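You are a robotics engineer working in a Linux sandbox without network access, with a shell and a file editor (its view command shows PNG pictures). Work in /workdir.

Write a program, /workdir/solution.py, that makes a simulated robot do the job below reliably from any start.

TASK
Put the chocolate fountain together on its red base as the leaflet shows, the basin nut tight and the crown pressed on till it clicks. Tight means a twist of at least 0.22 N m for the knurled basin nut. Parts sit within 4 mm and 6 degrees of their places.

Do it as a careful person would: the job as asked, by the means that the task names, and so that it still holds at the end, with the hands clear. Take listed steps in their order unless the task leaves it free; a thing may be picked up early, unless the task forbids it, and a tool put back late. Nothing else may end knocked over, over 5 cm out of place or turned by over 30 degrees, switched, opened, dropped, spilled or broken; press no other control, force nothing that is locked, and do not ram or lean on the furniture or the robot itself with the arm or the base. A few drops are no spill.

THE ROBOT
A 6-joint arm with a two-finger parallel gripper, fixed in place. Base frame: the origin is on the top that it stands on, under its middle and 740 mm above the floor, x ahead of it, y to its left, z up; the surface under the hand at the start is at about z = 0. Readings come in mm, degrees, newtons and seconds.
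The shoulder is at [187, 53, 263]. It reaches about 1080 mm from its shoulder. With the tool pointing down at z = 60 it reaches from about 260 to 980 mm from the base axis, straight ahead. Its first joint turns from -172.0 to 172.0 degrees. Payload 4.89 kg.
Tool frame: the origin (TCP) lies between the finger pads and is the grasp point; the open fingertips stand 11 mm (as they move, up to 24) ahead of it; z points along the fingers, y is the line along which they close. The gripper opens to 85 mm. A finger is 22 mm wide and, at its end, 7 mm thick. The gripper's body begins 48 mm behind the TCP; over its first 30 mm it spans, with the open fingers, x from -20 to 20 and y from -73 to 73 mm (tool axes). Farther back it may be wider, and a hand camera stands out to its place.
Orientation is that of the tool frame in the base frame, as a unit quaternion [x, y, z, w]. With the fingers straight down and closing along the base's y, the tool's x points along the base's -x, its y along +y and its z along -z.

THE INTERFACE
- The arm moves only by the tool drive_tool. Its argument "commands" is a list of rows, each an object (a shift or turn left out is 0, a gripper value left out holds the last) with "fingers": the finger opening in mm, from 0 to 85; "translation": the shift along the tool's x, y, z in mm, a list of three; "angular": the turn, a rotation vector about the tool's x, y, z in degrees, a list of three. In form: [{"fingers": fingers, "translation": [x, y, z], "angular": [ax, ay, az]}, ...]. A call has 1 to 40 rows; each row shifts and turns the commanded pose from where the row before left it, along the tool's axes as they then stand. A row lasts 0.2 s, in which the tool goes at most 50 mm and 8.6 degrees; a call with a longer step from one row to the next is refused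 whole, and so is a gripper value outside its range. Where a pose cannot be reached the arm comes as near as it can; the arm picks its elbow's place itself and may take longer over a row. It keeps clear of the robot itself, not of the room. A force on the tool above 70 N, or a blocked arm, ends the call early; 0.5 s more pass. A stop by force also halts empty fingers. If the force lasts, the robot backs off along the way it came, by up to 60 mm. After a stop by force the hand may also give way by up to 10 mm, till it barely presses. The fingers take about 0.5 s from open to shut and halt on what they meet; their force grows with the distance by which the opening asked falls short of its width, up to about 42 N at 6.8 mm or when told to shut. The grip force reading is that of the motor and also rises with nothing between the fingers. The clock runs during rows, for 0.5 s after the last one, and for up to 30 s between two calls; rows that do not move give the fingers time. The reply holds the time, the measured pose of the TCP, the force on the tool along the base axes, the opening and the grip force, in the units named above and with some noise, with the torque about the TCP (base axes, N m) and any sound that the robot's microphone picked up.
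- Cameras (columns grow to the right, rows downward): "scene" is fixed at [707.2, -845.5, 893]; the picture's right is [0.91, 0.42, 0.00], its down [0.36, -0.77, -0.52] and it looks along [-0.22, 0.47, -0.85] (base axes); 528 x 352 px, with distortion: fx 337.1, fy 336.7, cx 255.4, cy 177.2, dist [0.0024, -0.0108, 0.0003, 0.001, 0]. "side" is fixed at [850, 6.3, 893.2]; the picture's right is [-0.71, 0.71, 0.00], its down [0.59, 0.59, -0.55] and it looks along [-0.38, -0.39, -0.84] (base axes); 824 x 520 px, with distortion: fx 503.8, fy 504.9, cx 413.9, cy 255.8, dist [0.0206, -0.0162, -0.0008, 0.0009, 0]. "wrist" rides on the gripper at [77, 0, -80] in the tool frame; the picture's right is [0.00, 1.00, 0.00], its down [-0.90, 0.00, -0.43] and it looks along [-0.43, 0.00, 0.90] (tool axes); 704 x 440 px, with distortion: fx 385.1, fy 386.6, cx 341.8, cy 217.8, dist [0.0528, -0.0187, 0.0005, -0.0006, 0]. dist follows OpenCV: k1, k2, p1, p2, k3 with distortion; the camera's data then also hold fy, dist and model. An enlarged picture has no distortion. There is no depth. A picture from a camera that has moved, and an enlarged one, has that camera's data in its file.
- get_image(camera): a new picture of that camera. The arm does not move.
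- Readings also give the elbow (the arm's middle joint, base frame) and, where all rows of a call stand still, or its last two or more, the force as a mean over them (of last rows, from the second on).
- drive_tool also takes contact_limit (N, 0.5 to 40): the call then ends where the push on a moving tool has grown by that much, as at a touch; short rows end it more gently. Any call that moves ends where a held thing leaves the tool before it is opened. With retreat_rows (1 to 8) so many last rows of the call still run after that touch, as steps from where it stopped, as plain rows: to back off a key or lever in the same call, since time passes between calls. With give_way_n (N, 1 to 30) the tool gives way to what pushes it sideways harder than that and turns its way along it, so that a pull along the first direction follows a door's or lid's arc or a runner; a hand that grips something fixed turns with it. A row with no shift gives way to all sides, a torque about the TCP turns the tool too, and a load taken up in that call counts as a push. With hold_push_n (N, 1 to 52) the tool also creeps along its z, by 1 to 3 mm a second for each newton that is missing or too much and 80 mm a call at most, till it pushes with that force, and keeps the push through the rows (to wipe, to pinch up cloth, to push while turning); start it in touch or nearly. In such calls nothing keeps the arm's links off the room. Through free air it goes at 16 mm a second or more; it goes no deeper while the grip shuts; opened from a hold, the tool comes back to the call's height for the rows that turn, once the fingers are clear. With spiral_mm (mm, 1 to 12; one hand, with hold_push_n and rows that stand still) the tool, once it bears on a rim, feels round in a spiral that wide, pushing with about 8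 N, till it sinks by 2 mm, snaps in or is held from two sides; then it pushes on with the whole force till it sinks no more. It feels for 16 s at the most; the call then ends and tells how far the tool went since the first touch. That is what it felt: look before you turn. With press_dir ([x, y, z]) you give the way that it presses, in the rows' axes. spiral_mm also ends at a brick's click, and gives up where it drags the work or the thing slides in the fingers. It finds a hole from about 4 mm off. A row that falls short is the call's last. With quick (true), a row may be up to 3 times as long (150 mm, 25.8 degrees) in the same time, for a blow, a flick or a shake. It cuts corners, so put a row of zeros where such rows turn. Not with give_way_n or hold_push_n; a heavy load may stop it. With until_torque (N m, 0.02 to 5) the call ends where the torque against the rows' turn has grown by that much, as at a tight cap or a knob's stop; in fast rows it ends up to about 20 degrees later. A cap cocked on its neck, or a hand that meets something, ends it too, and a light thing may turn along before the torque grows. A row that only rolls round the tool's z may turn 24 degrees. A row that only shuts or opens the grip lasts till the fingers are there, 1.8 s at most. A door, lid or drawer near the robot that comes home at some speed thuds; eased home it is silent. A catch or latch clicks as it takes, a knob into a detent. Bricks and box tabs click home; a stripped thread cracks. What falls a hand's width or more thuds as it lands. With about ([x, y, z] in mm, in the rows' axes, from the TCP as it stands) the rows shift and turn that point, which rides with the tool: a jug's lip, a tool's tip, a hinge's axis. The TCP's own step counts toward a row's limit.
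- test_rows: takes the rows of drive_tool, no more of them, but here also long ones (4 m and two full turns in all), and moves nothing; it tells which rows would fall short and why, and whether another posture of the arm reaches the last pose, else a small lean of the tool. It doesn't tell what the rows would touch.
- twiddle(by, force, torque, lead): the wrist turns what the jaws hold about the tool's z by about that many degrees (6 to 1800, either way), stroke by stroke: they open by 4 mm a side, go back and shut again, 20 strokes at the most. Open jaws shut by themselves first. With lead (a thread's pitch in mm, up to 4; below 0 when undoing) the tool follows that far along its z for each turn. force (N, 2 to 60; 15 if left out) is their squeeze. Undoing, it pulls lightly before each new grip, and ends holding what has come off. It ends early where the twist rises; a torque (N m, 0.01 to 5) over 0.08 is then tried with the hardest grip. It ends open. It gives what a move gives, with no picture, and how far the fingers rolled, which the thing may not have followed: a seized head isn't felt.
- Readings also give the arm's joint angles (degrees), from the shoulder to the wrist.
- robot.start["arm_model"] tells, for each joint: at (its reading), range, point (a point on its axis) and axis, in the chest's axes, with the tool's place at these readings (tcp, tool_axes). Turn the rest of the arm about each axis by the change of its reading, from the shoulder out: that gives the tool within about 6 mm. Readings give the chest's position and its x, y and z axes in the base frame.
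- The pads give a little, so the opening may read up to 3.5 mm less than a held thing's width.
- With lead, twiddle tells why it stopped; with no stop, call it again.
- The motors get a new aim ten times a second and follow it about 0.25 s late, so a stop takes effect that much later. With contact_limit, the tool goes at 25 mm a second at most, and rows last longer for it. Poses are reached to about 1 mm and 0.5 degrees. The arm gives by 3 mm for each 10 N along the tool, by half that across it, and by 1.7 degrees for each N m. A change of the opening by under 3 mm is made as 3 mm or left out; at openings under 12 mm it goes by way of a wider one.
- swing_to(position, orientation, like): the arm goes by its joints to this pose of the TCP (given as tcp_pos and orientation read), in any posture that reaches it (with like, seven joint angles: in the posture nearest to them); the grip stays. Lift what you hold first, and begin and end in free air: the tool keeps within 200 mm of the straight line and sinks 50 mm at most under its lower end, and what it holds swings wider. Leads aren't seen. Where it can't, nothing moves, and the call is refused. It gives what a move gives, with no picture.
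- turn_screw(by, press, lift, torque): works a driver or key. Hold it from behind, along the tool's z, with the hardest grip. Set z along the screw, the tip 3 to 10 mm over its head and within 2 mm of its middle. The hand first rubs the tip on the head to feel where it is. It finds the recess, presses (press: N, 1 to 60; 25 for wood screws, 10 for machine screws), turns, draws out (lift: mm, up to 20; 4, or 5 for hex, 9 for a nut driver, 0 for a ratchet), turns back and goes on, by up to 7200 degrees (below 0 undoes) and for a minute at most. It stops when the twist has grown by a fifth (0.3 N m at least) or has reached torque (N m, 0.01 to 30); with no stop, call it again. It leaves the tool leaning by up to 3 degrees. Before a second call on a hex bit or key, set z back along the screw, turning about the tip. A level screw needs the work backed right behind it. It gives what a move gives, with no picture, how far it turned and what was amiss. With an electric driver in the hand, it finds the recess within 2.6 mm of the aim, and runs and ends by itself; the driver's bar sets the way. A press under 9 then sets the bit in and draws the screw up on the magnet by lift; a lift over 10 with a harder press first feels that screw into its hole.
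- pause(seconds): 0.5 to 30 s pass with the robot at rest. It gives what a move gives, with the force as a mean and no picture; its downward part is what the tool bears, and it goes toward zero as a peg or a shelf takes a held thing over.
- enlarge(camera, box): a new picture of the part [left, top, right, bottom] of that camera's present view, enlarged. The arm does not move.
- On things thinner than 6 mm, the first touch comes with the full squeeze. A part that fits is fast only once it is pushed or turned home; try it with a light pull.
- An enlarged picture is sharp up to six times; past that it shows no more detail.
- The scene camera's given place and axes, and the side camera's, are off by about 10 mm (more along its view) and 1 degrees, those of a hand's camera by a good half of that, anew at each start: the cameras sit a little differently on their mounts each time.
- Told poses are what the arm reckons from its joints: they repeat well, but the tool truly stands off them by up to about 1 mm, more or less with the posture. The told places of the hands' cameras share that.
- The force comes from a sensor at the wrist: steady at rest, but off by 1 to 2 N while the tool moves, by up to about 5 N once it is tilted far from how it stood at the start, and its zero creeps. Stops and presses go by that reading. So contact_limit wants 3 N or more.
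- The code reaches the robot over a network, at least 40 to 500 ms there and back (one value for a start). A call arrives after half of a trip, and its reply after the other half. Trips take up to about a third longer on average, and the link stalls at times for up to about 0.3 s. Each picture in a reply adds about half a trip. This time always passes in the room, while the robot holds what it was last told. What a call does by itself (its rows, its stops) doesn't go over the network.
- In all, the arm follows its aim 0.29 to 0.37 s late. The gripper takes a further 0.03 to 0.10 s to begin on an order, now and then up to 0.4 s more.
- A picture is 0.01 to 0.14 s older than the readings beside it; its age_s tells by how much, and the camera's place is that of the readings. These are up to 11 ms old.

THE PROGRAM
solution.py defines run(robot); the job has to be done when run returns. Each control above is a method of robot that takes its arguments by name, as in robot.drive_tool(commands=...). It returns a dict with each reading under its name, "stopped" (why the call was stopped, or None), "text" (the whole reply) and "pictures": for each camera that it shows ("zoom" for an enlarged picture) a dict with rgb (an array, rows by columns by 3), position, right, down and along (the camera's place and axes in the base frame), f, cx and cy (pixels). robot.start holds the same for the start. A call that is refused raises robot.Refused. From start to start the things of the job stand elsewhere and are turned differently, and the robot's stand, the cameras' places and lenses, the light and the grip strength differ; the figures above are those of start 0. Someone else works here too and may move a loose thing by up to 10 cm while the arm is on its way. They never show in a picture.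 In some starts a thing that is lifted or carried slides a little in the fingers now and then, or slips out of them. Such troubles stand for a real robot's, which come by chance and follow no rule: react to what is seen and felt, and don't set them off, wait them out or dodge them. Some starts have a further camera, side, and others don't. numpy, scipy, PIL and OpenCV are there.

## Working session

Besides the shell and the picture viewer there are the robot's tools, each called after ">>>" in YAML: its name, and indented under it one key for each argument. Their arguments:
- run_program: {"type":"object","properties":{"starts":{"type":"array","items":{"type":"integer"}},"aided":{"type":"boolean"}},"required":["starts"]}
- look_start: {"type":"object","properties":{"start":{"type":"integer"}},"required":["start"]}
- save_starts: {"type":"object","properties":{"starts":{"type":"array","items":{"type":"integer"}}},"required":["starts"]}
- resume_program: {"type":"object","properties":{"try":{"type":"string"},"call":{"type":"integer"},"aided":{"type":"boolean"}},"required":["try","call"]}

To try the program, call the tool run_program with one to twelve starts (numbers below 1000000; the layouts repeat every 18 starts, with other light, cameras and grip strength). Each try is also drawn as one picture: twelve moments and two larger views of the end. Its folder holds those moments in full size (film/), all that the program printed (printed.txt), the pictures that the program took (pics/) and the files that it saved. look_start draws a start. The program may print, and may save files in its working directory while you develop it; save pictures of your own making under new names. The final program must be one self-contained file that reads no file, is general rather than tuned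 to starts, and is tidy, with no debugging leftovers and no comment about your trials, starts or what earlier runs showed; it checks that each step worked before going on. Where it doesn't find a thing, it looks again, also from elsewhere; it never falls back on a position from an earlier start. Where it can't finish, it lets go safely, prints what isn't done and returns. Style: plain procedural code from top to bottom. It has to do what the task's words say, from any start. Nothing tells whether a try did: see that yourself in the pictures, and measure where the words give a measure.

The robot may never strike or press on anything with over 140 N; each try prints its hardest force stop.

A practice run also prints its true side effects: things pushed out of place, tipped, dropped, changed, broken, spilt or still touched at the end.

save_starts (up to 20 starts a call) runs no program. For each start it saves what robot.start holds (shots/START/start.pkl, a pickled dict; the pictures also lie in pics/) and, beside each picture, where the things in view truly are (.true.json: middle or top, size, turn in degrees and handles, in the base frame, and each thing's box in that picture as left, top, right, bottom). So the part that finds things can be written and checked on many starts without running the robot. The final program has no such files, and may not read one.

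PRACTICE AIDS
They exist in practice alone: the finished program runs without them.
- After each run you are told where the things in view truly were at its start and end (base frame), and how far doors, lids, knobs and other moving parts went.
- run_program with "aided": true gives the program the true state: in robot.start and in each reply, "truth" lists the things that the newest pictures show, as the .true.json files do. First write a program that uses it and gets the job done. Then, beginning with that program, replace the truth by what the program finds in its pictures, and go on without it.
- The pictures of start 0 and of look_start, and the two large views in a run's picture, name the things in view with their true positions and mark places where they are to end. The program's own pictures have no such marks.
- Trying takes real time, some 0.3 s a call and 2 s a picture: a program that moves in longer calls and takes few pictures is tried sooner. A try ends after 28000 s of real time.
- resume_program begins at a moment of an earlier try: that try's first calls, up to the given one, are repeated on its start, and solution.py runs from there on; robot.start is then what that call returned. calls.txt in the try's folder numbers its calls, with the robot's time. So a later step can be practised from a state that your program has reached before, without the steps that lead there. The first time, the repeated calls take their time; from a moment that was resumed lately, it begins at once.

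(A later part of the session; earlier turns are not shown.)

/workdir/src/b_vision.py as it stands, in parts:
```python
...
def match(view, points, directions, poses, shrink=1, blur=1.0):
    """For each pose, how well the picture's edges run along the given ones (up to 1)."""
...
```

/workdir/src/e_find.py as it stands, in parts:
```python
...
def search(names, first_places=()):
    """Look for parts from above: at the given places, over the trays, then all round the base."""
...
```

>>> run_program:
  starts: [19,20,21,22,23,32]
  aided: true

```text
start 19: the program ran to its end; ended at 497 s after 218 calls; force stops 0; side effects: none; picture: runs/015_start19/film.png
truly, at the start (base frame, mm): fountain base middle [495.0, -376.0, 48.0], turned 18.0 degrees; fountain basin middle [540.0, -662.0, 22.0], turned 92.0 degrees; fountain auger middle [402.0, -661.0, 59.0], turned 92.0 degrees; fountain tower middle [410.0, -746.0, 72.0], turned 92.0 degrees; large fountain tier middle [400.0, -19.0, 19.0], turned 161.0 degrees; medium fountain tier middle [537.0, -130.0, 19.0], turned 87.0 degrees; small fountain tier middle [559.0, 4.0, 19.0], turned 87.0 degrees; knurled basin nut middle [408.0, -581.0, 13.0], turned 92.0 degrees; fountain crown middle [413.0, -164.0, 15.0], turned 177.0 degrees; tier draining tray middle [471.0, -61.0, 6.0], turned 87.0 degrees; chocolate fountain leaflet middle [175.0, -379.0, 133.0], turned 83.0 degrees
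truly, at the end (base frame, mm): fountain base middle [493.0, -373.0, 48.0], turned 17.0 degrees; fountain basin middle [492.0, -373.0, 78.0], turned 89.0 degrees; fountain auger middle [493.0, -373.0, 137.0], turned 108.0 degrees; fountain tower middle [493.0, -374.0, 132.0], turned 79.0 degrees; large fountain tier middle [493.0, -374.0, 110.0], turned 180.0 degrees; medium fountain tier middle [493.0, -374.0, 142.0], turned 89.0 degrees; small fountain tier middle [493.0, -374.0, 172.0], turned 89.0 degrees; knurled basin nut middle [493.0, -373.0, 72.0], turned 83.0 degrees; fountain crown middle [493.0, -374.0, 202.0], turned -165.0 degrees; chocolate fountain leaflet middle [175.0, -379.0, 133.0], turned 83.0 degrees; basin draining tray middle [500.0, -663.0, 7.0], turned 92.0 degrees
z [204.0, 234.0] tilt 0 yaw 89.0
 453.6  = line_up True
 453.6  slide_on small tier
 458.9   >> stopped in row 21: the force on the tool changed by as much as was asked; the commanded pose now lies on the r {} [500.6, -373.9, 200.9] F [-1.5, -0.7, 0.3] gap 40.1
 458.9  = slide_on True
 462.3  is_home small tier
 465.2   travel True [ 429. -374.  317.] room 109 j [-65.   1. 110. 116.  79. -65.] gap 56.0
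 465.2   v74 small tier q 0.88 [ 493.2 -374.4  157.6] ax [0.3 0.1] yaw 2 d [ 0.1 -0.2 -0.6] | true [493.0, -374.0] z [157.0, 188.0] tilt 1 yaw 89.0
 465.2  = is_home True
 465.2 = fit_part True
 465.2 fit_part crown
 465.2  take crown
 470.6   travel True [ 414. -164.   87.] room 46 j [-45.  12. 141. 153.  90. -90.] gap 67.3
 470.6   v75 crown q 0.98 [ 413.3 -164.     4. ] ax [-0.2 -0.1] yaw -0 d [-1.2 -0.1  0.2] | true [413.0, -164.0] z [4.0, 25.0] tilt 0 yaw 177.0
 475.0   v76 crown q 0.97 [ 413.3 -164.1    4.4] ax [-0.1 -0.1] yaw -0 d [ 0.  -0.   0.3] | true [413.0, -164.0] z [4.0, 25.0] tilt 0 yaw 177.0
 478.6   v77 crown q 0.97 [ 412.2 -163.1   38.7] ax [ 0.5 -0.6] yaw -0 d [-1.   0.6 -0.3] | true [413.0, -163.0] z [38.0, 60.0] tilt 1 yaw 178.0
 478.6  = take True
 478.6  line_up crown 0
 483.0   travel True [ 507. -348.  253.] room 25 j [ -52.   14.  104.  118.   90. -114.] gap 50.4
 483.0   v78 crown q 0.99 [ 507.8 -348.1  224.7] ax [-0.2  0.1] yaw 17 d [-0.2  0.2 -0.4] | true [508.0, -348.0] z [224.0, 246.0] tilt 0 yaw -165.0
 483.0   v79 tower q 0.89 [ 493.  -374.7   64.3] ax [-0.1  0.1] yaw 17 d [-0.  -0.4 -0.1] | true [493.0, -374.0] z [64.0, 199.0] tilt 0 yaw 79.0
 485.3   v80 crown q 0.98 [ 492.6 -374.3  204.3] ax [-0.2  0.1] yaw 17 d [-0.1  0.  -0.3] | true [493.0, -374.0] z [204.0, 225.0] tilt 0 yaw -165.0
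 485.3  = line_up True
 485.3  slide_on crown
 487.9   >> stopped in row 7: the force on the tool changed by as much as was asked; the commanded pose now lies on the ro {} [492.6, -374.1, 221.0] F [-0.4, 0.4, 1.1] gap 50.4
 487.9  = slide_on True
 487.9  snap_crown
 489.6   >>  {'heard': 'snap'} [492.9, -374.8, 219.7] F [-2.2, 2.5, 11.7] gap 50.4
 489.6  = snap_crown True
 493.2  is_home crown
 495.8   travel True [ 437. -407.  342.] room 120 j [-67.   7.  99. 104.  78. -96.] gap 68.0
 495.8   v81 crown q 0.98 [ 493.  -374.3  191.6] ax [-0.1 -0. ] yaw 17 d [0.3 0.2 0.3] | true [493.0, -374.0] z [191.0, 212.0] tilt 0 yaw -165.0
 495.8  = is_home True
 495.8 = fit_part True
 495.8 clear_away
 497.1 = clear_away None
The fountain is assembled.

start 20: the program ran to its end; ended at 547 s after 217 calls; force stops 0; side effects: none; picture: runs/015_start20/film.png
truly, at the start (base frame, mm): fountain base middle [468.0, -451.0, 48.0], turned -14.0 degrees; fountain basin middle [525.0, -697.0, 22.0], turned 99.0 degrees; fountain auger middle [388.0, -715.0, 59.0], turned 99.0 degrees; fountain tower middle [408.0, -798.0, 72.0], turned 99.0 degrees; large fountain tier middle [445.0, -105.0, 19.0], turned 89.0 degrees; medium fountain tier middle [573.0, -227.0, 19.0], turned 89.0 degrees; small fountain tier middle [590.0, -92.0, 19.0], turned 89.0 degrees; knurled basin nut middle [383.0, -634.0, 13.0], turned 99.0 degrees; fountain crown middle [405.0, -247.0, 15.0], turned -168.0 degrees; tier draining tray middle [504.0, -161.0, 6.0], turned 89.0 degrees; chocolate fountain leaflet middle [179.0, -414.0, 133.0], turned 99.0 degrees
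truly, at the end (base frame, mm): fountain base middle [468.0, -449.0, 48.0], turned -14.0 degrees; fountain basin middle [468.0, -449.0, 78.0], turned 80.0 degrees; fountain auger middle [467.0, -449.0, 137.0], turned 75.0 degrees; fountain tower middle [468.0, -449.0, 132.0], turned 69.0 degrees; large fountain tier middle [468.0, -449.0, 110.0], turned 74.0 degrees; medium fountain tier middle [468.0, -450.0, 142.0], turned 89.0 degrees; small fountain tier middle [468.0, -449.0, 172.0], turned 90.0 degrees; knurled basin nut middle [468.0, -449.0, 72.0], turned 105.0 degrees; fountain crown middle [468.0, -449.0, 202.0], turned -138.0 degrees; chocolate fountain leaflet middle [179.0, -414.0, 133.0], turned 99.0 degrees; basin draining tray middle [486.0, -704.0, 7.0], turned 99.0 degrees
.0, -449.0] z [203.0, 233.0] tilt 0 yaw 90.0
 497.4  = line_up True
 497.4  slide_on small tier
 502.8   >> stopped in row 20: the force on the tool changed by as much as was asked; the commanded pose now lies on the r {} [473.3, -448.3, 205.2] F [-2.6, -1.0, -2.7] gap 38.8
 502.8  = slide_on True
 506.4  is_home small tier
 509.7   travel True [ 410. -416.  316.] room 108 j [-67.   2. 110. 122.  83. -37.] gap 55.6
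 509.7   v73 small tier q 0.93 [ 467.5 -448.9  157.2] ax [-0.4 -0.4] yaw 0 d [-0.4  0.6 -0.8] | true [468.0, -449.0] z [157.0, 188.0] tilt 0 yaw 90.0
 509.7  = is_home True
 509.7 = fit_part True
 509.7 fit_part crown
 509.7  take crown
 515.3   travel True [ 404. -247.   88.] room 46 j [-54.  15. 136. 151.  90. -38.] gap 67.6
 515.3   v74 crown q 0.95 [ 404.3 -247.1    4.4] ax [0.1 0. ] yaw 0 d [ 0.1  0.2 -0.4] | true [405.0, -247.0] z [4.0, 25.0] tilt 0 yaw -168.0
 520.4   v75 crown q 0.89 [ 404.2 -247.     4.6] ax [0.2 0.1] yaw 0 d [-0.2  0.1  0.2] | true [405.0, -247.0] z [4.0, 25.0] tilt 0 yaw -168.0
 525.2   v76 crown q 0.79 [ 404.2 -245.4   39.6] ax [ 0.1 -0.4] yaw 0 d [0.3 1.7 0.5] | true [405.0, -246.0] z [39.0, 60.0] tilt 0 yaw -168.0
 525.2  = take True
 525.2  line_up crown 0
 530.7   travel True [ 497. -442.  252.] room 25 j [-58.  21.  94. 115.  90. -73.] gap 51.6
 530.7   v77 crown q 0.92 [ 496.2 -442.   224.7] ax [0.  0.1] yaw 30 d [-0.1 -0.2  0.3] | true [497.0, -442.0] z [224.0, 245.0] tilt 0 yaw -138.0
 530.7   v78 tower q 0.80 [ 467.2 -448.9   64.4] ax [ 0.1 -0. ] yaw 75 d [-0.7  0.5  0. ] | true [468.0, -449.0] z [64.0, 199.0] tilt 0 yaw 69.0
 533.7   v79 crown q 0.87 [ 467.9 -449.4  204. ] ax [-0.   0.1] yaw 30 d [0.2 0.1 0.2] | true [468.0, -450.0] z [204.0, 225.0] tilt 0 yaw -138.0
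 533.7  = line_up True
 533.7  slide_on crown
 536.5   >> stopped in row 6: the force on the tool changed by as much as was asked; the commanded pose now lies on the ro {} [467.8, -449.4, 220.3] F [0.2, -0.7, 0.9] gap 51.6
 536.5  = slide_on True
 536.5  snap_crown
 538.4   >>  {'heard': 'snap'} [468.0, -449.6, 219.1] F [-1.8, 1.9, 11.4] gap 51.6
 538.4  = snap_crown True
 542.4  is_home crown
 544.8   travel True [ 400. -449.  340.] room 120 j [-72.   6. 101. 111.  79. -71.] gap 68.0
 544.8   v80 crown q 0.89 [ 467.6 -449.   191. ] ax [ 0.2 -0.1] yaw 30 d [ 0.2 -0.1 -0.4] | true [468.0, -449.0] z [191.0, 212.0] tilt 0 yaw -138.0
 544.8  = is_home True
 544.8 = fit_part True
 544.8 clear_away
 546.6 = clear_away None
The fountain is assembled.

start 21: the program ran to its end; ended at 583 s after 218 calls; force stops 0; side effects: none; picture: runs/015_start21/film.png
truly, at the start (base frame, mm): fountain base middle [395.0, -401.0, 48.0], turned 86.0 degrees; fountain basin middle [467.0, -696.0, 22.0], turned 94.0 degrees; fountain auger middle [329.0, -701.0, 59.0], turned 94.0 degrees; fountain tower middle [341.0, -785.0, 72.0], turned 94.0 degrees; large fountain tier middle [353.0, -50.0, 19.0], turned 97.0 degrees; medium fountain tier middle [497.0, -153.0, 19.0], turned 97.0 degrees; small fountain tier middle [475.0, -44.0, 19.0], turned 107.0 degrees; knurled basin nut middle [331.0, -621.0, 13.0], turned 94.0 degrees; fountain crown middle [403.0, -205.0, 15.0], turned 133.0 degrees; tier draining tray middle [420.0, -97.0, 6.0], turned 97.0 degrees
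truly, at the end (base frame, mm): fountain base middle [394.0, -399.0, 48.0], turned 86.0 degrees; fountain basin middle [395.0, -399.0, 78.0], turned 82.0 degrees; fountain auger middle [394.0, -399.0, 137.0], turned 86.0 degrees; fountain tower middle [395.0, -399.0, 132.0], turned 72.0 degrees; large fountain tier middle [395.0, -399.0, 110.0], turned 79.0 degrees; medium fountain tier middle [395.0, -399.0, 142.0], turned 102.0 degrees; small fountain tier middle [395.0, -399.0, 172.0], turned 102.0 degrees; knurled basin nut middle [394.0, -399.0, 72.0], turned 115.0 degrees; fountain crown middle [395.0, -399.0, 202.0], turned 146.0 degrees; chocolate fountain leaflet middle [114.0, -448.0, 133.0], turned 98.0 degrees
 [-0.3  0.3  0.1] | true [394.0, -399.0] z [203.0, 234.0] tilt 1 yaw 103.0
 529.6   v75 small tier q 0.95 [ 395.3 -397.5  204.5] ax [-0.1 -0.5] yaw -3 d [-0.7  0.6 -0.2] | true [395.0, -398.0] z [204.0, 234.0] tilt 0 yaw 103.0
 529.6  = line_up True
 529.6  slide_on small tier
 535.5   >> stopped in row 21: the force on the tool changed by as much as was asked; the commanded pose now lies on the r {} [400.9, -403.2, 201.0] F [-0.5, 1.4, 0.4] gap 38.8
 535.5  = slide_on True
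 539.4  is_home small tier
 542.3   travel True [ 337. -365.  316.] room 109 j [-74. -10. 121. 120.  82. -44.] gap 56.0
 542.3   v76 small tier q 0.93 [ 395.4 -397.6  157.1] ax [-0.3 -0.2] yaw -3 d [ 0.2  0.1 -0.4] | true [395.0, -399.0] z [157.0, 187.0] tilt 0 yaw 102.0
 542.3  = is_home True
 542.3 = fit_part True
 542.3 fit_part crown
 542.3  take crown
 548.5   travel True [ 404. -203.   87.] room 46 j [-50.  13. 140. 152.  90. -20.] gap 68.0
 548.5   v77 crown q 0.97 [ 403.2 -203.5    4.5] ax [-0.  -0.1] yaw 0 d [-0.5 -0.2  0.5] | true [403.0, -205.0] z [4.0, 25.0] tilt 0 yaw 133.0
 554.0   v78 crown q 0.94 [ 403.1 -203.8    4.5] ax [ 0. -0.] yaw 0 d [-0.1 -0.3 -0.1] | true [403.0, -205.0] z [4.0, 25.0] tilt 0 yaw 133.0
 558.8   v79 crown q 0.90 [ 403.1 -203.    38.6] ax [ 0.1 -0.2] yaw -0 d [ 0.3  1.4 -0.5] | true [403.0, -204.0] z [38.0, 59.0] tilt 0 yaw 133.0
 558.8  = take True
 558.8  line_up crown 0
 564.7   travel True [ 424. -408.  253.] room 25 j [-62.  11. 107. 119.  90. -44.] gap 50.0
 564.7   v80 crown q 0.96 [ 424.  -406.8  224.4] ax [-0.1  0.1] yaw 12 d [0.2 0.2 0.1] | true [424.0, -408.0] z [224.0, 245.0] tilt 0 yaw 145.0
 564.7   v81 tower q 0.82 [ 394.6 -398.3   64.5] ax [0.1 0.1] yaw 87 d [-0.6 -0.6  0.1] | true [395.0, -399.0] z [64.0, 199.0] tilt 0 yaw 72.0
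 568.4   v82 crown q 0.92 [ 395.1 -398.   204.4] ax [-0.1  0.1] yaw 12 d [0.2 0.3 0.3] | true [395.0, -399.0] z [204.0, 225.0] tilt 0 yaw 145.0
 568.4  = line_up True
 568.4  slide_on crown
 571.6  = slide_on True
 571.6  snap_crown
 573.6   >>  {'heard': 'snap'} [395.2, -398.9, 219.4] F [-0.4, 0.7, 11.8] gap 50.0
 573.6  = snap_crown True
 578.0  is_home crown
 580.4   travel True [ 337. -365.  341.] room 120 j [-74. -11. 118. 116.  82. -44.] gap 67.7
 580.4   v83 crown q 0.94 [ 395.4 -397.9  191.2] ax [ 0. -0.] yaw 12 d [ 0.6 -0.  -0.1] | true [395.0, -399.0] z [191.0, 212.0] tilt 0 yaw 146.0
 580.4  = is_home True
 580.4 = fit_part True
 580.4 clear_away
 582.6 = clear_away None
The fountain is assembled.

start 22: the program ran to its end; ended at 631 s after 272 calls; force stops 0; side effects: none; picture: runs/015_start22/film.png
truly, at the start (base frame, mm): fountain base middle [496.0, -412.0, 48.0], turned 124.0 degrees; fountain basin middle [514.0, -717.0, 22.0], turned 90.0 degrees; fountain auger middle [376.0, -712.0, 59.0], turned 90.0 degrees; fountain tower middle [383.0, -797.0, 72.0], turned 90.0 degrees; large fountain tier middle [402.0, -79.0, 19.0], turned 90.0 degrees; medium fountain tier middle [531.0, -200.0, 19.0], turned 90.0 degrees; small fountain tier middle [547.0, -65.0, 19.0], turned 90.0 degrees; knurled basin nut middle [384.0, -632.0, 13.0], turned 90.0 degrees; fountain crown middle [348.0, -209.0, 15.0], turned -155.0 degrees; tier draining tray middle [462.0, -135.0, 6.0], turned 90.0 degrees
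truly, at the end (base frame, mm): fountain base middle [494.0, -408.0, 48.0], turned 124.0 degrees; fountain basin middle [493.0, -407.0, 78.0], turned 92.0 degrees; fountain auger middle [494.0, -408.0, 137.0], turned 123.0 degrees; fountain tower middle [494.0, -408.0, 132.0], turned 79.0 degrees; large fountain tier middle [494.0, -408.0, 109.0], turned 105.0 degrees; medium fountain tier middle [494.0, -408.0, 142.0], turned 94.0 degrees; small fountain tier middle [494.0, -408.0, 172.0], turned 86.0 degrees; knurled basin nut middle [494.0, -408.0, 72.0], turned 76.0 degrees; fountain crown middle [494.0, -408.0, 202.0], turned -102.0 degrees; chocolate fountain leaflet middle [169.0, -473.0, 133.0], turned 89.0 degrees; basin draining tray middle [474.0, -717.0, 7.0], turned 90.0 degrees
0] tilt 0 yaw 91.0
 585.3  = line_up True
 585.3  slide_on small tier
 590.7   >> stopped in row 21: the force on the tool changed by as much as was asked; the commanded pose now lies on the r {} [499.0, -407.2, 201.2] F [-1.1, -0.6, -0.3] gap 39.6
 590.7  = slide_on True
 594.2  is_home small tier
 596.9   travel True [ 428. -408.  316.] room 109 j [-67.   5. 106. 116.  79. -67.] gap 55.6
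 596.9   v79 small tier q 0.88 [ 494.5 -407.3  157.1] ax [0.7 0.3] yaw 4 d [ 0.1  0.4 -0.6] | true [494.0, -408.0] z [156.0, 188.0] tilt 1 yaw 86.0
 596.9  = is_home True
 596.9 = fit_part True
 596.9 fit_part crown
 596.9  take crown
 602.7   travel True [ 348. -209.   87.] room 46 j [ -58.    8.  146.  154.   90. -103.] gap 67.6
 602.7   v80 crown q 0.93 [ 348.8 -208.9    4. ] ax [ 0.1 -0.1] yaw 0 d [ 0.4 -0.  -0.1] | true [348.0, -209.0] z [4.0, 25.0] tilt 0 yaw -155.0
 607.4   v81 crown q 0.97 [ 348.9 -209.     3.9] ax [ 0.2 -0.1] yaw 0 d [ 0.1 -0.1 -0.2] | true [348.0, -209.0] z [4.0, 25.0] tilt 0 yaw -155.0
 611.4   v82 crown q 0.99 [ 349.  -208.7   38.8] ax [ 0.2 -0. ] yaw 0 d [ 0.5 -0.2 -0.2] | true [348.0, -209.0] z [39.0, 60.0] tilt 0 yaw -155.0
 611.4  = take True
 611.4  line_up crown 0
 615.7   travel True [ 492. -378.  254.] room 25 j [ -55.   15.  102.  117.   90. -148.] gap 50.4
 615.7   v83 crown q 1.00 [ 493.5 -378.1  224.3] ax [ 0.3 -0. ] yaw 49 d [ 0.3 -0.3  0.2] | true [493.0, -378.0] z [224.0, 245.0] tilt 0 yaw -103.0
 615.7   v84 tower q 0.97 [ 494.7 -407.8   64.5] ax [-0.1  0.1] yaw 34 d [ 0.3 -0.   0.1] | true [494.0, -408.0] z [64.0, 199.0] tilt 0 yaw 78.0
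 618.5   v85 crown q 0.99 [ 494.8 -407.4  204.5] ax [0.  0.2] yaw 49 d [ 0.7 -0.1  0.5] | true [494.0, -408.0] z [204.0, 225.0] tilt 0 yaw -103.0
 618.5  = line_up True
 618.5  slide_on crown
 621.2   >> stopped in row 7: the force on the tool changed by as much as was asked; the commanded pose now lies on the ro {} [494.0, -407.8, 221.9] F [-0.7, 0.2, 1.6] gap 50.4
 621.2  = slide_on True
 621.2  snap_crown
 623.1   >>  {'heard': 'snap'} [494.4, -408.4, 220.1] F [-2.1, 1.8, 11.0] gap 50.0
 623.1  = snap_crown True
 627.0  is_home crown
 629.7   travel True [ 461. -465.  341.] room 121 j [ -66.   19.   82.   94.   80. -126.] gap 68.0
 629.7   v86 crown q 0.94 [ 494.2 -407.3  190.7] ax [ 0.2 -0.1] yaw 49 d [-0.2  0.2 -0.6] | true [494.0, -408.0] z [191.0, 212.0] tilt 0 yaw -102.0
 629.7  = is_home True
 629.7 = fit_part True
 629.7 clear_away
 631.3 = clear_away None
The fountain is assembled.

start 23: the program ran to its end; ended at 594 s after 257 calls; force stops 0; side effects: none; picture: runs/015_start23/film.png
truly, at the start (base frame, mm): fountain base middle [395.0, -439.0, 48.0], turned 160.0 degrees; fountain basin middle [467.0, -743.0, 22.0], turned 80.0 degrees; fountain auger middle [332.0, -713.0, 59.0], turned 80.0 degrees; fountain tower middle [323.0, -798.0, 72.0], turned 80.0 degrees; large fountain tier middle [360.0, -94.0, 19.0], turned 85.0 degrees; medium fountain tier middle [480.0, -224.0, 19.0], turned 85.0 degrees; small fountain tier middle [506.0, -91.0, 19.0], turned 85.0 degrees; knurled basin nut middle [354.0, -636.0, 13.0], turned 80.0 degrees; fountain crown middle [353.0, -202.0, 15.0], turned -100.0 degrees; chocolate fountain leaflet middle [110.0, -508.0, 133.0], turned 92.0 degrees; basin draining tray middle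 [428.0, -736.0, 7.0], turned 80.0 degrees; tier draining tray middle [415.0, -154.0, 6.0], turned 85.0 degrees
truly, at the end (base frame, mm): fountain base middle [394.0, -437.0, 48.0], turned 158.0 degrees; fountain basin middle [395.0, -437.0, 78.0], turned 61.0 degrees; fountain auger middle [394.0, -437.0, 137.0], turned 68.0 degrees; fountain tower middle [395.0, -437.0, 132.0], turned 56.0 degrees; large fountain tier middle [395.0, -437.0, 110.0], turned 81.0 degrees; medium fountain tier middle [395.0, -437.0, 142.0], turned 74.0 degrees; small fountain tier middle [395.0, -437.0, 172.0], turned 35.0 degrees; knurled basin nut middle [394.0, -437.0, 72.0], turned 9.0 degrees; fountain crown middle [395.0, -437.0, 202.0], turned -156.0 degrees; tier draining tray middle [415.0, -154.0, 6.0], turned 85.0 degrees; chocolate fountain leaflet middle [110.0, -508.0, 133.0], turned 92.0 degrees
[ 0.1  0.3 -0. ] | true [395.0, -436.0] z [64.0, 199.0] tilt 0 yaw 56.0
 546.0   v88 small tier q 0.97 [ 395.2 -435.5  203.9] ax [0.1 0.3] yaw -53 d [0.4 1.7 0.1] | true [395.0, -436.0] z [203.0, 234.0] tilt 1 yaw 35.0
 546.0  = line_up True
 546.0  slide_on small tier
 551.3   >> stopped in row 20: the force on the tool changed by as much as was asked; the commanded pose now lies on the r {} [388.7, -440.7, 200.2] F [1.0, -0.9, 0.9] gap 40.0
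 551.3  = slide_on True
 554.8  is_home small tier
 558.2   travel True [ 394. -369.  316.] room 109 j [-60.  -2. 115. 123.  96.  29.] gap 56.1
 558.2   v89 small tier q 0.93 [ 395.1 -435.7  157.3] ax [-0.   0.2] yaw -53 d [-0.  -0.1 -0.1] | true [395.0, -436.0] z [157.0, 187.0] tilt 0 yaw 35.0
 558.2  = is_home True
 558.2 = fit_part True
 558.2 fit_part crown
 558.2  take crown
 563.7   travel True [ 354. -201.   88.] room 46 j [-56.   8. 146. 155.  90.   4.] gap 67.9
 563.7   v90 crown q 0.99 [ 353.7 -201.1    4.4] ax [ 0.1 -0. ] yaw 0 d [ 0.2  0.  -0.1] | true [353.0, -202.0] z [4.0, 25.0] tilt 0 yaw -100.0
 568.6   v91 crown q 1.00 [ 354.  -201.2    4.2] ax [ 0.  -0.1] yaw 0 d [ 0.2 -0.1 -0.1] | true [353.0, -202.0] z [4.0, 25.0] tilt 0 yaw -100.0
 573.3   v92 crown q 0.98 [ 354.9 -200.    39.3] ax [-0.4 -0.2] yaw 0 d [1.  1.4 0.7] | true [355.0, -201.0] z [39.0, 60.0] tilt 0 yaw -101.0
 573.3  = take True
 573.3  line_up crown 0
 579.1   travel True [ 383. -463.  252.] room 25 j [-69.  14. 103. 117.  90.  44.] gap 49.9
 579.1   v93 crown q 0.99 [ 383.3 -464.2  226.8] ax [-2.7  1. ] yaw -53 d [0.5 0.3 1.1] | true [382.0, -464.0] z [225.0, 249.0] tilt 3 yaw -156.0
 579.1   v94 tower q 0.89 [ 395.3 -436.    64.5] ax [0. 0.] yaw 67 d [ 0.2 -0.3  0.1] | true [395.0, -436.0] z [64.0, 199.0] tilt 0 yaw 56.0
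 582.0   v95 crown q 0.99 [ 395.  -435.9  203.9] ax [0.1 0.1] yaw -53 d [-0.1  1.  -0.3] | true [395.0, -436.0] z [204.0, 225.0] tilt 0 yaw -156.0
 582.0  = line_up True
 582.0  slide_on crown
 584.5  = slide_on True
 584.5  snap_crown
 586.3   >>  {'heard': 'snap'} [395.7, -437.0, 217.9] F [-1.0, 2.2, 13.4] gap 49.9
 586.3  = snap_crown True
 590.2  is_home crown
 592.4   travel True [ 428. -378.  341.] room 120 j [-56.   3. 104. 113. 101.  64.] gap 67.6
 592.4   v96 crown q 0.95 [ 395.3 -436.7  190.7] ax [-0.   0.1] yaw -53 d [-0.1 -0.8 -0.6] | true [395.0, -437.0] z [191.0, 212.0] tilt 0 yaw -156.0
 592.4  = is_home True
 592.4 = fit_part True
 592.4 clear_away
 594.1 = clear_away None
The fountain is assembled.

start 32: the program ran to its end; ended at 506 s after 218 calls; force stops 0; side effects: none; picture: runs/015_start32/film.png
truly, at the start (base frame, mm): fountain base middle [687.0, 30.0, 48.0], turned 68.0 degrees; fountain basin middle [529.0, -236.0, 22.0], turned 42.0 degrees; fountain auger middle [441.0, -129.0, 59.0], turned 42.0 degrees; fountain tower middle [382.0, -190.0, 72.0], turned 42.0 degrees; large fountain tier middle [915.0, 292.0, 19.0], turned 42.0 degrees; medium fountain tier middle [911.0, 93.0, 19.0], turned 134.0 degrees; small fountain tier middle [988.0, 162.0, 19.0], turned -48.0 degrees; knurled basin nut middle [506.0, -82.0, 13.0], turned 42.0 degrees; fountain crown middle [847.0, 197.0, 15.0], turned -3.0 degrees; basin draining tray middle [503.0, -206.0, 7.0], turned 42.0 degrees
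truly, at the end (base frame, mm): fountain base middle [684.0, 31.0, 48.0], turned 68.0 degrees; fountain basin middle [684.0, 31.0, 78.0], turned 42.0 degrees; fountain auger middle [684.0, 31.0, 137.0], turned 68.0 degrees; fountain tower middle [684.0, 31.0, 132.0], turned 139.0 degrees; large fountain tier middle [684.0, 31.0, 109.0], turned -11.0 degrees; medium fountain tier middle [684.0, 31.0, 142.0], turned 108.0 degrees; small fountain tier middle [684.0, 31.0, 172.0], turned -87.0 degrees; knurled basin nut middle [684.0, 31.0, 72.0], turned 73.0 degrees; fountain crown middle [684.0, 31.0, 202.0], turned -41.0 degrees; chocolate fountain leaflet middle [500.0, 252.0, 133.0], turned 51.0 degrees
2   >> stopped in row 21: the force on the tool changed by as much as was asked; the commanded pose now lies on the r {} [683.1, 37.2, 206.3] F [0.0, -0.2, 2.1] gap 40.0
 466.2  = slide_on True
 469.5  is_home small tier
 472.5   travel True [719. -28. 316.] room 109 j [ -17.   26.   74.   92.   82. -138.] gap 56.0
 472.5   v73 small tier q 0.98 [683.8  31.1 157.7] ax [0.7 0.1] yaw -38 d [-1.2  0.7  0.2] | true [684.0, 31.0] z [157.0, 188.0] tilt 0 yaw -87.0
 472.5  = is_home True
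 472.5 = fit_part True
 472.5 fit_part crown
 472.5  take crown
 478.4   travel True [847. 196.  88.] room 46 j [   4.   56.   61.  116.   90. -160.] gap 67.9
 478.4   v74 crown q 1.00 [847.7 196.8   4.5] ax [0.1 0. ] yaw -0 d [ 0.3  0.4 -0.4] | true [847.0, 197.0] z [4.0, 25.0] tilt 0 yaw -3.0
 482.7   v75 crown q 0.96 [847.5 197.1   4.1] ax [0.1 0.1] yaw -0 d [-0.2  0.3 -0.4] | true [847.0, 197.0] z [4.0, 25.0] tilt 0 yaw -3.0
 483.8   v76 crown q 0.98 [847.6 197.    4.4] ax [0.1 0. ] yaw -0 d [ 0.2 -0.1  0.3] | true [847.0, 197.0] z [4.0, 25.0] tilt 0 yaw -3.0
 487.5   v77 crown q 0.97 [848.  197.8  38.8] ax [-0.1  0.2] yaw -0 d [1.9 0.8 0.1] | true [847.0, 197.0] z [38.0, 60.0] tilt 0 yaw -3.0
 487.5  = take True
 487.5  line_up crown 0
 491.9   travel True [667.  54. 253.] room 25 j [  -8.   19.   96.  116.   90. -135.] gap 50.5
 491.9   v78 crown q 0.96 [667.   54.3 225.5] ax [ 0.1 -0. ] yaw -38 d [ 1.3 -0.4 -0.1] | true [666.0, 54.0] z [226.0, 247.0] tilt 0 yaw -41.0
 491.9   v79 tower q 0.95 [684.6  30.7  64.1] ax [-0.  0.] yaw 67 d [-0.4  0.4 -0.3] | true [684.0, 31.0] z [64.0, 199.0] tilt 0 yaw 139.0
 494.3   v80 crown q 0.98 [684.9  30.2 204.5] ax [0.1 0.4] yaw -38 d [ 1.3 -0.4 -0.1] | true [684.0, 30.0] z [205.0, 226.0] tilt 0 yaw -41.0
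 494.3  = line_up True
 494.3  slide_on crown
 497.1   >> stopped in row 7: the force on the tool changed by as much as was asked; the commanded pose now lies on the ro {} [683.8, 30.6, 220.5] F [0.4, 0.2, 1.4] gap 50.5
 497.1  = slide_on True
 497.1  snap_crown
 498.8   >>  {'heard': 'snap'} [684.3, 30.7, 219.6] F [-1.5, 0.3, 12.2] gap 50.5
 498.8  = snap_crown True
 502.5  is_home crown
 504.7   travel True [718. -27. 341.] room 120 j [ -17.   26.   71.   89.   82. -138.] gap 67.9
 504.7   v81 crown q 0.95 [684.   31.1 191.2] ax [0.2 0. ] yaw -38 d [-0.6  0.3 -0.1] | true [684.0, 31.0] z [191.0, 212.0] tilt 0 yaw -41.0
 504.7  = is_home True
 504.7 = fit_part True
 504.7 clear_away
 506.1 = clear_away None
The fountain is assembled.
```

```bash
cd /workdir; sed -i 's|^def _log(\*a): .*|def _log(*a):\n    with open("log.txt", "a") as f: print(f"{DEV['"'t'"']:6.1f}" + " " * DEV["depth"], *a, file=f)|' dev/hooks.py; grep -n -A1 "def _log" dev/hooks.py; cat > dev/summ.py <<'E'
import sys,glob,re,os,numpy as np
for r in sys.argv[1:]:
  for d in sorted(glob.glob(f'/workdir/runs/{int(r):03d}_*')):
    f=d+'/log.txt' if os.path.exists(d+'/log.txt') else d+'/printed.txt'
    if not os.path.exists(f): continue
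    L=open(f).read().splitlines(); print('=====',os.path.basename(d),open(d+'/printed.txt').read().strip().splitlines()[-1:]); ctx=[]; qs={}; hov=0
    for l in L:
        m=re.match(r'\s*[\d.]+\s+(=?) ?(\w+)',l)
        if not m: continue
        w=m.group(2)
        if w in ('search','take','line_up','slide_on','is_home','screw_nut','find_base','find_fountain_again'):
            if m.group(1): ctx and ctx.pop()
            else: ctx.append(w)
        v=re.search(r'v\d+ ([a-z ]+) q ([\d.]+) .* ax \[(.*?)\].* d \[(.*?)\]',l); bad=False
        if v:
            q=float(v.group(2)); dd=np.array(v.group(4).split(),float); ax=np.array(v.group(3).split(),float)
            if ctx and ctx[-1] in('search','find_base'): bad=.45<q<.7
            else: bad=q<.68 or (abs(dd).max()>2.8 and not(v.group(1)=='auger' and ctx[-1:]==['take'] and abs(dd[:2]).max()<2.8)) or abs(ax).max()>4; qs[v.group(1)]=min(qs.get(v.group(1),1),q)
        if '=' in m.group(1) and ('False' in l or (w=='peg_yaw' and 'None' in l)) or 'travel False' in l or w=='find_fountain_again' or (w=='search' and not m.group(1) and 'tower\', \'basin' not in l): bad=True
        if '>>' in l and not re.search('force on the tool changed|fingers rolled|\'snap\'',l): bad=True
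        t=re.search(r'room (-?\d+)',l)
        if t and int(t.group(1))<15: bad=True
        if bad: print(ctx[-1:] ,l.strip()[:190])
    print('   minq',{k[:5]:v for k,v in qs.items()})
E
python3 dev/summ.py 15; grep -h " cal " runs/015*/printed.txt | cut -c1-130
```

```text
8:def _log(*a):
9-    with open("log.txt", "a") as f: print(f"{DEV['t']:6.1f}" + " " * DEV["depth"], *a, file=f)
===== 015_start19 ['The fountain is assembled.']
   minq {'basin': 0.82, 'base': 0.88, 'nut': 0.83, 'auger': 0.85, 'tower': 0.84, 'large': 0.93, 'mediu': 0.9, 'small': 0.88, 'crown': 0.97}
===== 015_start20 ['The fountain is assembled.']
['line_up'] 495.0   v70 small tier q 0.95 [ 471.8 -450.   219.9] ax [-1.7 -0.4] yaw -0 d [ 3.4  0.7 -3.7] | true [471.0, -450.0] z [217.0, 250.0] tilt 2 yaw 90.0
   minq {'basin': 0.85, 'base': 0.89, 'nut': 0.78, 'auger': 0.77, 'tower': 0.78, 'large': 0.87, 'mediu': 0.89, 'small': 0.9, 'crown': 0.79}
===== 015_start21 ['The fountain is assembled.']
['line_up'] 385.1   v50 tower q 0.94 [ 423.8 -400.4  210.4] ax [-0.2  0. ] yaw -18 d [ 0.1 -0.1 -6.8] | true [423.0, -401.0] z [210.0, 345.0] tilt 0 yaw 73.0
['line_up'] 478.7   v64 medium tier q 0.90 [ 397.8 -398.4  219.3] ax [-0.6  0.7] yaw -3 d [ 2.2 -1.1 -5.5] | true [397.0, -399.0] z [217.0, 250.0] tilt 1 yaw 101.0
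   minq {'basin': 0.83, 'base': 0.85, 'nut': 0.78, 'auger': 0.79, 'tower': 0.76, 'large': 0.91, 'mediu': 0.89, 'small': 0.9, 'crown': 0.9}
===== 015_start22 ['The fountain is assembled.']
['find_base'] 23.4  v4 base q 0.64 [ 495.9 -407.7   -9.2] ax [ 0. -0.] yaw 0 d [ -0.2 -11.9  -9.2] | true [496.0, -412.0] z [0.0, 95.0] tilt 0 yaw 124.0
['find_base'] 23.4  v5 base q 0.68 [ 499.4 -409.9   -8.8] ax [ 0. -0.] yaw 0 d [  3.2 -14.1  -8.8] | true [496.0, -412.0] z [0.0, 95.0] tilt 0 yaw 124.0
['take'] 58.9   v21 basin q 0.93 [ 517.3 -716.5   37.2] ax [ 0.9 -1.4] yaw -0 d [ 3.1  0.5 -1.6] | true [517.0, -717.0] z [34.0, 75.0] tilt 2 yaw 92.0
['screw_nut'] 300.5   = takes_twist False
['screw_nut'] 337.0   = takes_twist False
['screw_nut'] 373.9   = takes_twist False
['take'] 453.1   v51 tower q 0.18 [ 388.8 -794.1   41.5] ax [-0.8 -0.2] yaw 0 d [6.4 3.2 2.6] | true [382.0, -797.0] z [17.0, 152.0] tilt 0 yaw 90.0
['take'] 453.1   v52 tower q 0.99 [ 382.1 -797.    17.3] ax [ 0.3 -0.2] yaw -0 d [ -0.6   0.3 -21.9] | true [382.0, -797.0] z [17.0, 152.0] tilt 0 yaw 90.0
   minq {'basin': 0.82, 'base': 0.9, 'nut': 0.81, 'auger': 0.79, 'tower': 0.18, 'large': 0.91, 'mediu': 0.93, 'small': 0.88, 'crown': 0.93}
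===== 015_start23 ['The fountain is assembled.']
[] 437.4  = take False
['search'] 439.4  search ['medium tier']
['line_up'] 460.7   travel False [ 402. -432.  267.] room 25 j [-28.   8. 105. 102. 123. -70.] gap 0.0
[] 460.7  = line_up False
['search'] 462.7  search ['medium tier']
['take'] 514.6   v79 small tier q 0.00 [506.3 -90.    4.7] ax [0.1 0. ] yaw -0 d [0. 0. 0.] | true [437.0, -99.0] z [4.0, 34.0] tilt 0 yaw 88.0
[] 516.9  = take False
['search'] 518.5  search ['small tier']
   minq {'basin': 0.84, 'base': 0.91, 'nut': 0.72, 'auger': 0.76, 'tower': 0.75, 'large': 0.9, 'mediu': 0.85, 'small': 0.0, 'crown': 0.95}
===== 015_start32 ['The fountain is assembled.']
['line_up'] 459.4   v70 small tier q 0.95 [685.5  29.6 220.2] ax [ 0.6 -0. ] yaw -38 d [ 1.  -0.4 -4.8] | true [684.0, 30.0] z [219.0, 250.0] tilt 1 yaw -87.0
   minq {'basin': 0.96, 'base': 0.85, 'nut': 0.84, 'auger': 0.75, 'tower': 0.81, 'large': 0.92, 'mediu': 0.92, 'small': 0.91, 'crown': 0.95}
  21.2  cal [-2.7  9.1  2.9] [-0.5  0.2  0. ] q 0.95 [ 495.3 -376.3    0. ] ax [0. 0.] yaw 0 mount [ 79.3  -0.3 -79.4] leaflet [ 2
  24.3  cal [-1.5 -4.1 -0.2] [0.5 0.1 0.6] q 0.85 [ 468.1 -450.4    0. ] ax [0. 0.] yaw 0 mount [ 76.7   0.2 -80. ] leaflet [ 279.
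  27.1  cal [-3.6 -1.9 -4. ] [-0.3  0.3 -0.6] q 0.93 [ 395.7 -399.8    0. ] ax [0. 0.] yaw 0 mount [ 77.    0.5 -80. ] leaflet [ 1
  23.4  cal [-1.4 -1.5 -8.6] [-1.1 -0.7  0.6] q 0.92 [ 495.8 -412.1    0. ] ax [0. 0.] yaw 0 mount [ 76.4   0.1 -80.1] leaflet [ 2
  23.1  cal [1.7 1.4 6.6] [-0.8  0.2  0.7] q 0.94 [ 395.4 -438.7    0. ] ax [0. 0.] yaw 0 mount [ 76.6   0.5 -80. ] leaflet [ 197.
  22.7  cal [-1.3 -4.6 14.2] [ 0.3 -0.5  0.2] q 0.92 [688.  30.   0.] ax [0. 0.] yaw 0 mount [ 76.5   0.2 -79.7] leaflet [559.9 18
```

```bash
cd /workdir; awk '$1>=425 && $1<=490' runs/015_start23/printed.txt | cut -c1-230; echo; awk '$1>=225 && $1<=410' runs/015_start22/printed.txt | cut -c1-200; awk '$1>=445 && $1<=465' runs/015_start22/printed.txt | cut -c1-200
```

```text
 428.8   travel True [ 486. -227.  102.] room 47 j [-41.  33.  99.  97.  96.  -9.] gap 62.9
 428.8   v61 medium tier q 0.96 [ 480.3 -223.7    4.4] ax [0.1 0.1] yaw -0 d [ 0.6  0.2 -0.9] | true [480.0, -224.0] z [4.0, 34.0] tilt 0 yaw 85.0
 433.7   v62 medium tier q 0.99 [ 480.2 -223.3    4.3] ax [0.2 0.1] yaw 0 d [-0.1  0.3 -0. ] | true [480.0, -224.0] z [4.0, 34.0] tilt 0 yaw 85.0
 437.4   >> stopped in row 6: the held thing left the tool; the commanded pose is now the measured one {} [486.3, -227.2, 81.5] F [0.5, -1.7, -0.2] gap 0.0
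 437.4  = take False
 439.4  search ['medium tier']
 442.3   travel True [ 430. -225.  313.] room 180 j [-45.  -3. 112. 102.  97. -45.] gap 85.2
 442.3   v64 medium tier q 1.00 [ 480.  -224.2    5. ] ax [-0.1 -0.1] yaw -0 d [-0.3  0.3  1.6] | true [480.0, -225.0] z [4.0, 34.0] tilt 0 yaw 83.0
 442.3  = search []
 442.3  take medium tier
 448.6   travel True [ 485. -219.  102.] room 46 j [-27.  27. 117. 133. 123. -69.] gap 62.0
 448.6   v65 medium tier q 0.97 [ 480.  -224.2    4.4] ax [-0.1  0.1] yaw 0 d [-0.   0.  -0.6] | true [480.0, -225.0] z [4.0, 34.0] tilt 0 yaw 83.0
 453.3   v66 medium tier q 0.99 [ 479.6 -224.     4.5] ax [-0.1  0.1] yaw -0 d [-0.3  0.2  0.1] | true [480.0, -225.0] z [4.0, 34.0] tilt 0 yaw 83.0
 457.6   v67 medium tier q 0.99 [ 479.  -223.5   40.1] ax [-0.2  0. ] yaw -0 d [-0.8  0.3  0.2] | true [479.0, -224.0] z [39.0, 69.0] tilt 0 yaw 83.0
 457.6  = take True
 457.6  line_up medium tier 0
 460.7   >> stopped in row 9: the held thing left the tool; the commanded pose is now the measured one {'heard': 'thud'} [483.3, -223.5, 308.4] F [-0.6, -0.1, 0.6] gap 0.0
 460.7   travel False [ 402. -432.  267.] room 25 j [-28.   8. 105. 102. 123. -70.] gap 0.0
 460.7  = line_up False
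 462.7  search ['medium tier']
 465.0   travel True [ 433. -255.  313.] room 164 j [-46.  -2. 112. 108. 100. -76.] gap 84.9
 465.0   v69 medium tier q 1.00 [ 475.6 -217.3    5.1] ax [-0.1 -0. ] yaw -0 d [-0.4  0.   1.7] | true [475.0, -218.0] z [4.0, 34.0] tilt 0 yaw 94.0
 465.0  = search []
 465.0  take medium tier
 470.8   travel True [ 480. -212.  102.] room 46 j [-27.  27. 118. 133. 123. -68.] gap 62.0
 470.8   v70 medium tier q 0.97 [ 475.4 -217.3    4.5] ax [-0.1  0.1] yaw 0 d [-0.1 -0.  -0.7] | true [475.0, -218.0] z [4.0, 34.0] tilt 0 yaw 94.0
 475.5   v71 medium tier q 0.99 [ 475.  -217.     4.4] ax [-0.1  0.1] yaw 0 d [-0.4  0.3 -0.1] | true [475.0, -218.0] z [4.0, 34.0] tilt 0 yaw 94.0
 476.9   v72 medium tier q 0.99 [ 475.3 -217.     4.7] ax [-0.2  0.1] yaw 0 d [ 0.3 -0.   0.3] | true [475.0, -218.0] z [4.0, 34.0] tilt 0 yaw 94.0
 481.0   v73 medium tier q 0.98 [ 473.9 -216.7   39.3] ax [-0.3  0.1] yaw -0 d [-0.3  0.4 -0.4] | true [474.0, -218.0] z [39.0, 69.0] tilt 0 yaw 93.0
 481.0  = take True
 481.0  line_up medium tier 5
 486.2   travel True [ 401. -433.  267.] room 25 j [-52.  19. 100. 110. 124. -76.] gap 45.3
 486.2   v74 medium tier q 0.95 [ 393.6 -435.7  225. ] ax [-0.4 -0. ] yaw -18 d [ 0.3 -0.1  0.5] | true [393.0, -436.0] z [224.0, 255.0] tilt 0 yaw 75.0
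 486.2   v75 tower q 0.75 [ 395.7 -435.9   64.2] ax [-0.2  0.1] yaw 67 d [ 1.  -0.3 -0.2] | true [395.0, -436.0] z [64.0, 199.0] tilt 0 yaw 57.0
 488.7   v76 medium tier q 0.91 [ 395.3 -435.7  204.2] ax [-0.   0.2] yaw -18 d [0.3 0.  0.2] | true [395.0, -437.0] z [203.0, 234.0] tilt 0 yaw 75.0
 488.7  = line_up True
 488.7  slide_on medium tier

 256.9   >>  {'fingers rolled': 720.0, 'strokes': 5} [495.2, -409.4, 91.7] F [-0.2, -0.4, -0.1] gap 60.8
 256.9   v35 nut q 0.93 [ 495.5 -409.4   64.3] ax [0.  0.1] yaw -0 d [-0.1  1.2 -0.1] | true [495.0, -410.0] z [64.0, 81.0] tilt 0 yaw 95.0
 276.7   >> the twist at the wrist rose to the torque asked for {'fingers rolled': 8.0, 'strokes': 2} [495.4, -409.6, 88.8] F [0.1, -0.4, -0.3] gap 60.8
 276.7   v36 nut q 0.92 [ 495.3 -409.5   63.7] ax [ 0.1 -0. ] yaw 0 d [-0.2 -0.2 -0.6] | true [495.0, -409.0] z [64.0, 81.0] tilt 0 yaw 83.0
 278.5   takes_twist
 300.5   = takes_twist False
 312.9   >> the twist at the wrist rose to the torque asked for {'fingers rolled': 0.0, 'strokes': 2} [495.3, -409.1, 90.1] F [-0.4, -0.2, -0.1] gap 60.8
 312.9   v37 nut q 0.95 [ 494.8 -408.6   64.2] ax [ 0.2 -0.1] yaw 0 d [-0.5  0.9 -0.1] | true [494.0, -409.0] z [64.0, 81.0] tilt 0 yaw 82.0
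 314.7   takes_twist
 337.0   = takes_twist False
 349.6   >> the twist at the wrist rose to the torque asked for {'fingers rolled': 0.0, 'strokes': 2} [494.8, -408.6, 90.6] F [-0.5, 0.0, -0.3] gap 60.8
 349.6   v38 nut q 0.94 [ 494.6 -408.3   64. ] ax [ 0.2 -0.1] yaw -0 d [-0.2  0.4 -0.3] | true [494.0, -408.0] z [64.0, 81.0] tilt 0 yaw 80.0
 351.4   takes_twist
 373.9   = takes_twist False
 386.6   >> the twist at the wrist rose to the torque asked for {'fingers rolled': 0.0, 'strokes': 2} [494.5, -408.0, 90.4] F [-0.3, -0.3, 0.0] gap 61.2
 386.6   v39 nut q 0.95 [ 494.6 -407.8   63.8] ax [ 0.1 -0.1] yaw -0 d [ 0.   0.5 -0.5] | true [494.0, -408.0] z [64.0, 81.0] tilt 0 yaw 77.0
 388.6   takes_twist
 400.4   = takes_twist True
 402.2  = screw_nut True
 402.2  is_home nut
 404.5   travel True [ 437. -375.  217.] room 100 j [-62.   8. 120. 139.  84. -32.] gap 59.2
 404.5   v40 nut q 0.81 [ 495.1 -407.9   63.3] ax [-0. -0.] yaw 0 d [ 0.4 -0.1 -1. ] | true [494.0, -408.0] z [64.0, 81.0] tilt 0 yaw 76.0
 404.5  = is_home True
 404.5 = fit_part True
 404.5 fit_part auger
 404.5  take auger
 448.6   v50 tower q 0.98 [ 382.6 -797.3    4.5] ax [0.3 0. ] yaw 0 d [-0.1 -0.   0.5] | true [383.0, -797.0] z [4.0, 139.0] tilt 0 yaw 90.0
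 453.1   v51 tower q 0.18 [ 388.8 -794.1   41.5] ax [-0.8 -0.2] yaw 0 d [6.4 3.2 2.6] | true [382.0, -797.0] z [17.0, 152.0] tilt 0 yaw 90.0
 453.1   v52 tower q 0.99 [ 382.1 -797.    17.3] ax [ 0.3 -0.2] yaw -0 d [ -0.6   0.3 -21.9] | true [382.0, -797.0] z [17.0, 152.0] tilt 0 yaw 90.0
 453.1  = take True
 453.1  line_up tower 0
 459.5   travel True [ 524. -405.  372.] room 25 j [-54.  15.  84.  99.  90. -58.] gap 30.8
 459.5   v53 tower q 0.93 [ 523.3 -405.6  217.7] ax [-0.2  0.2] yaw -11 d [0.  0.1 0. ] | true [523.0, -406.0] z [217.0, 353.0] tilt 0 yaw 79.0
 459.5   v54 nut q 0.93 [ 494.2 -407.    63.4] ax [-0.2  0. ] yaw 34 d [-0.   0.2 -0.9] | true [494.0, -408.0] z [64.0, 81.0] tilt 0 yaw 76.0
 462.2   v55 tower q 0.94 [ 494.4 -407.8  197.3] ax [-0.2  0.1] yaw -11 d [0.2 0.1 0.3] | true [494.0, -408.0] z [197.0, 332.0] tilt 0 yaw 79.0
 462.2  = line_up True
 462.2  slide_on tower
```

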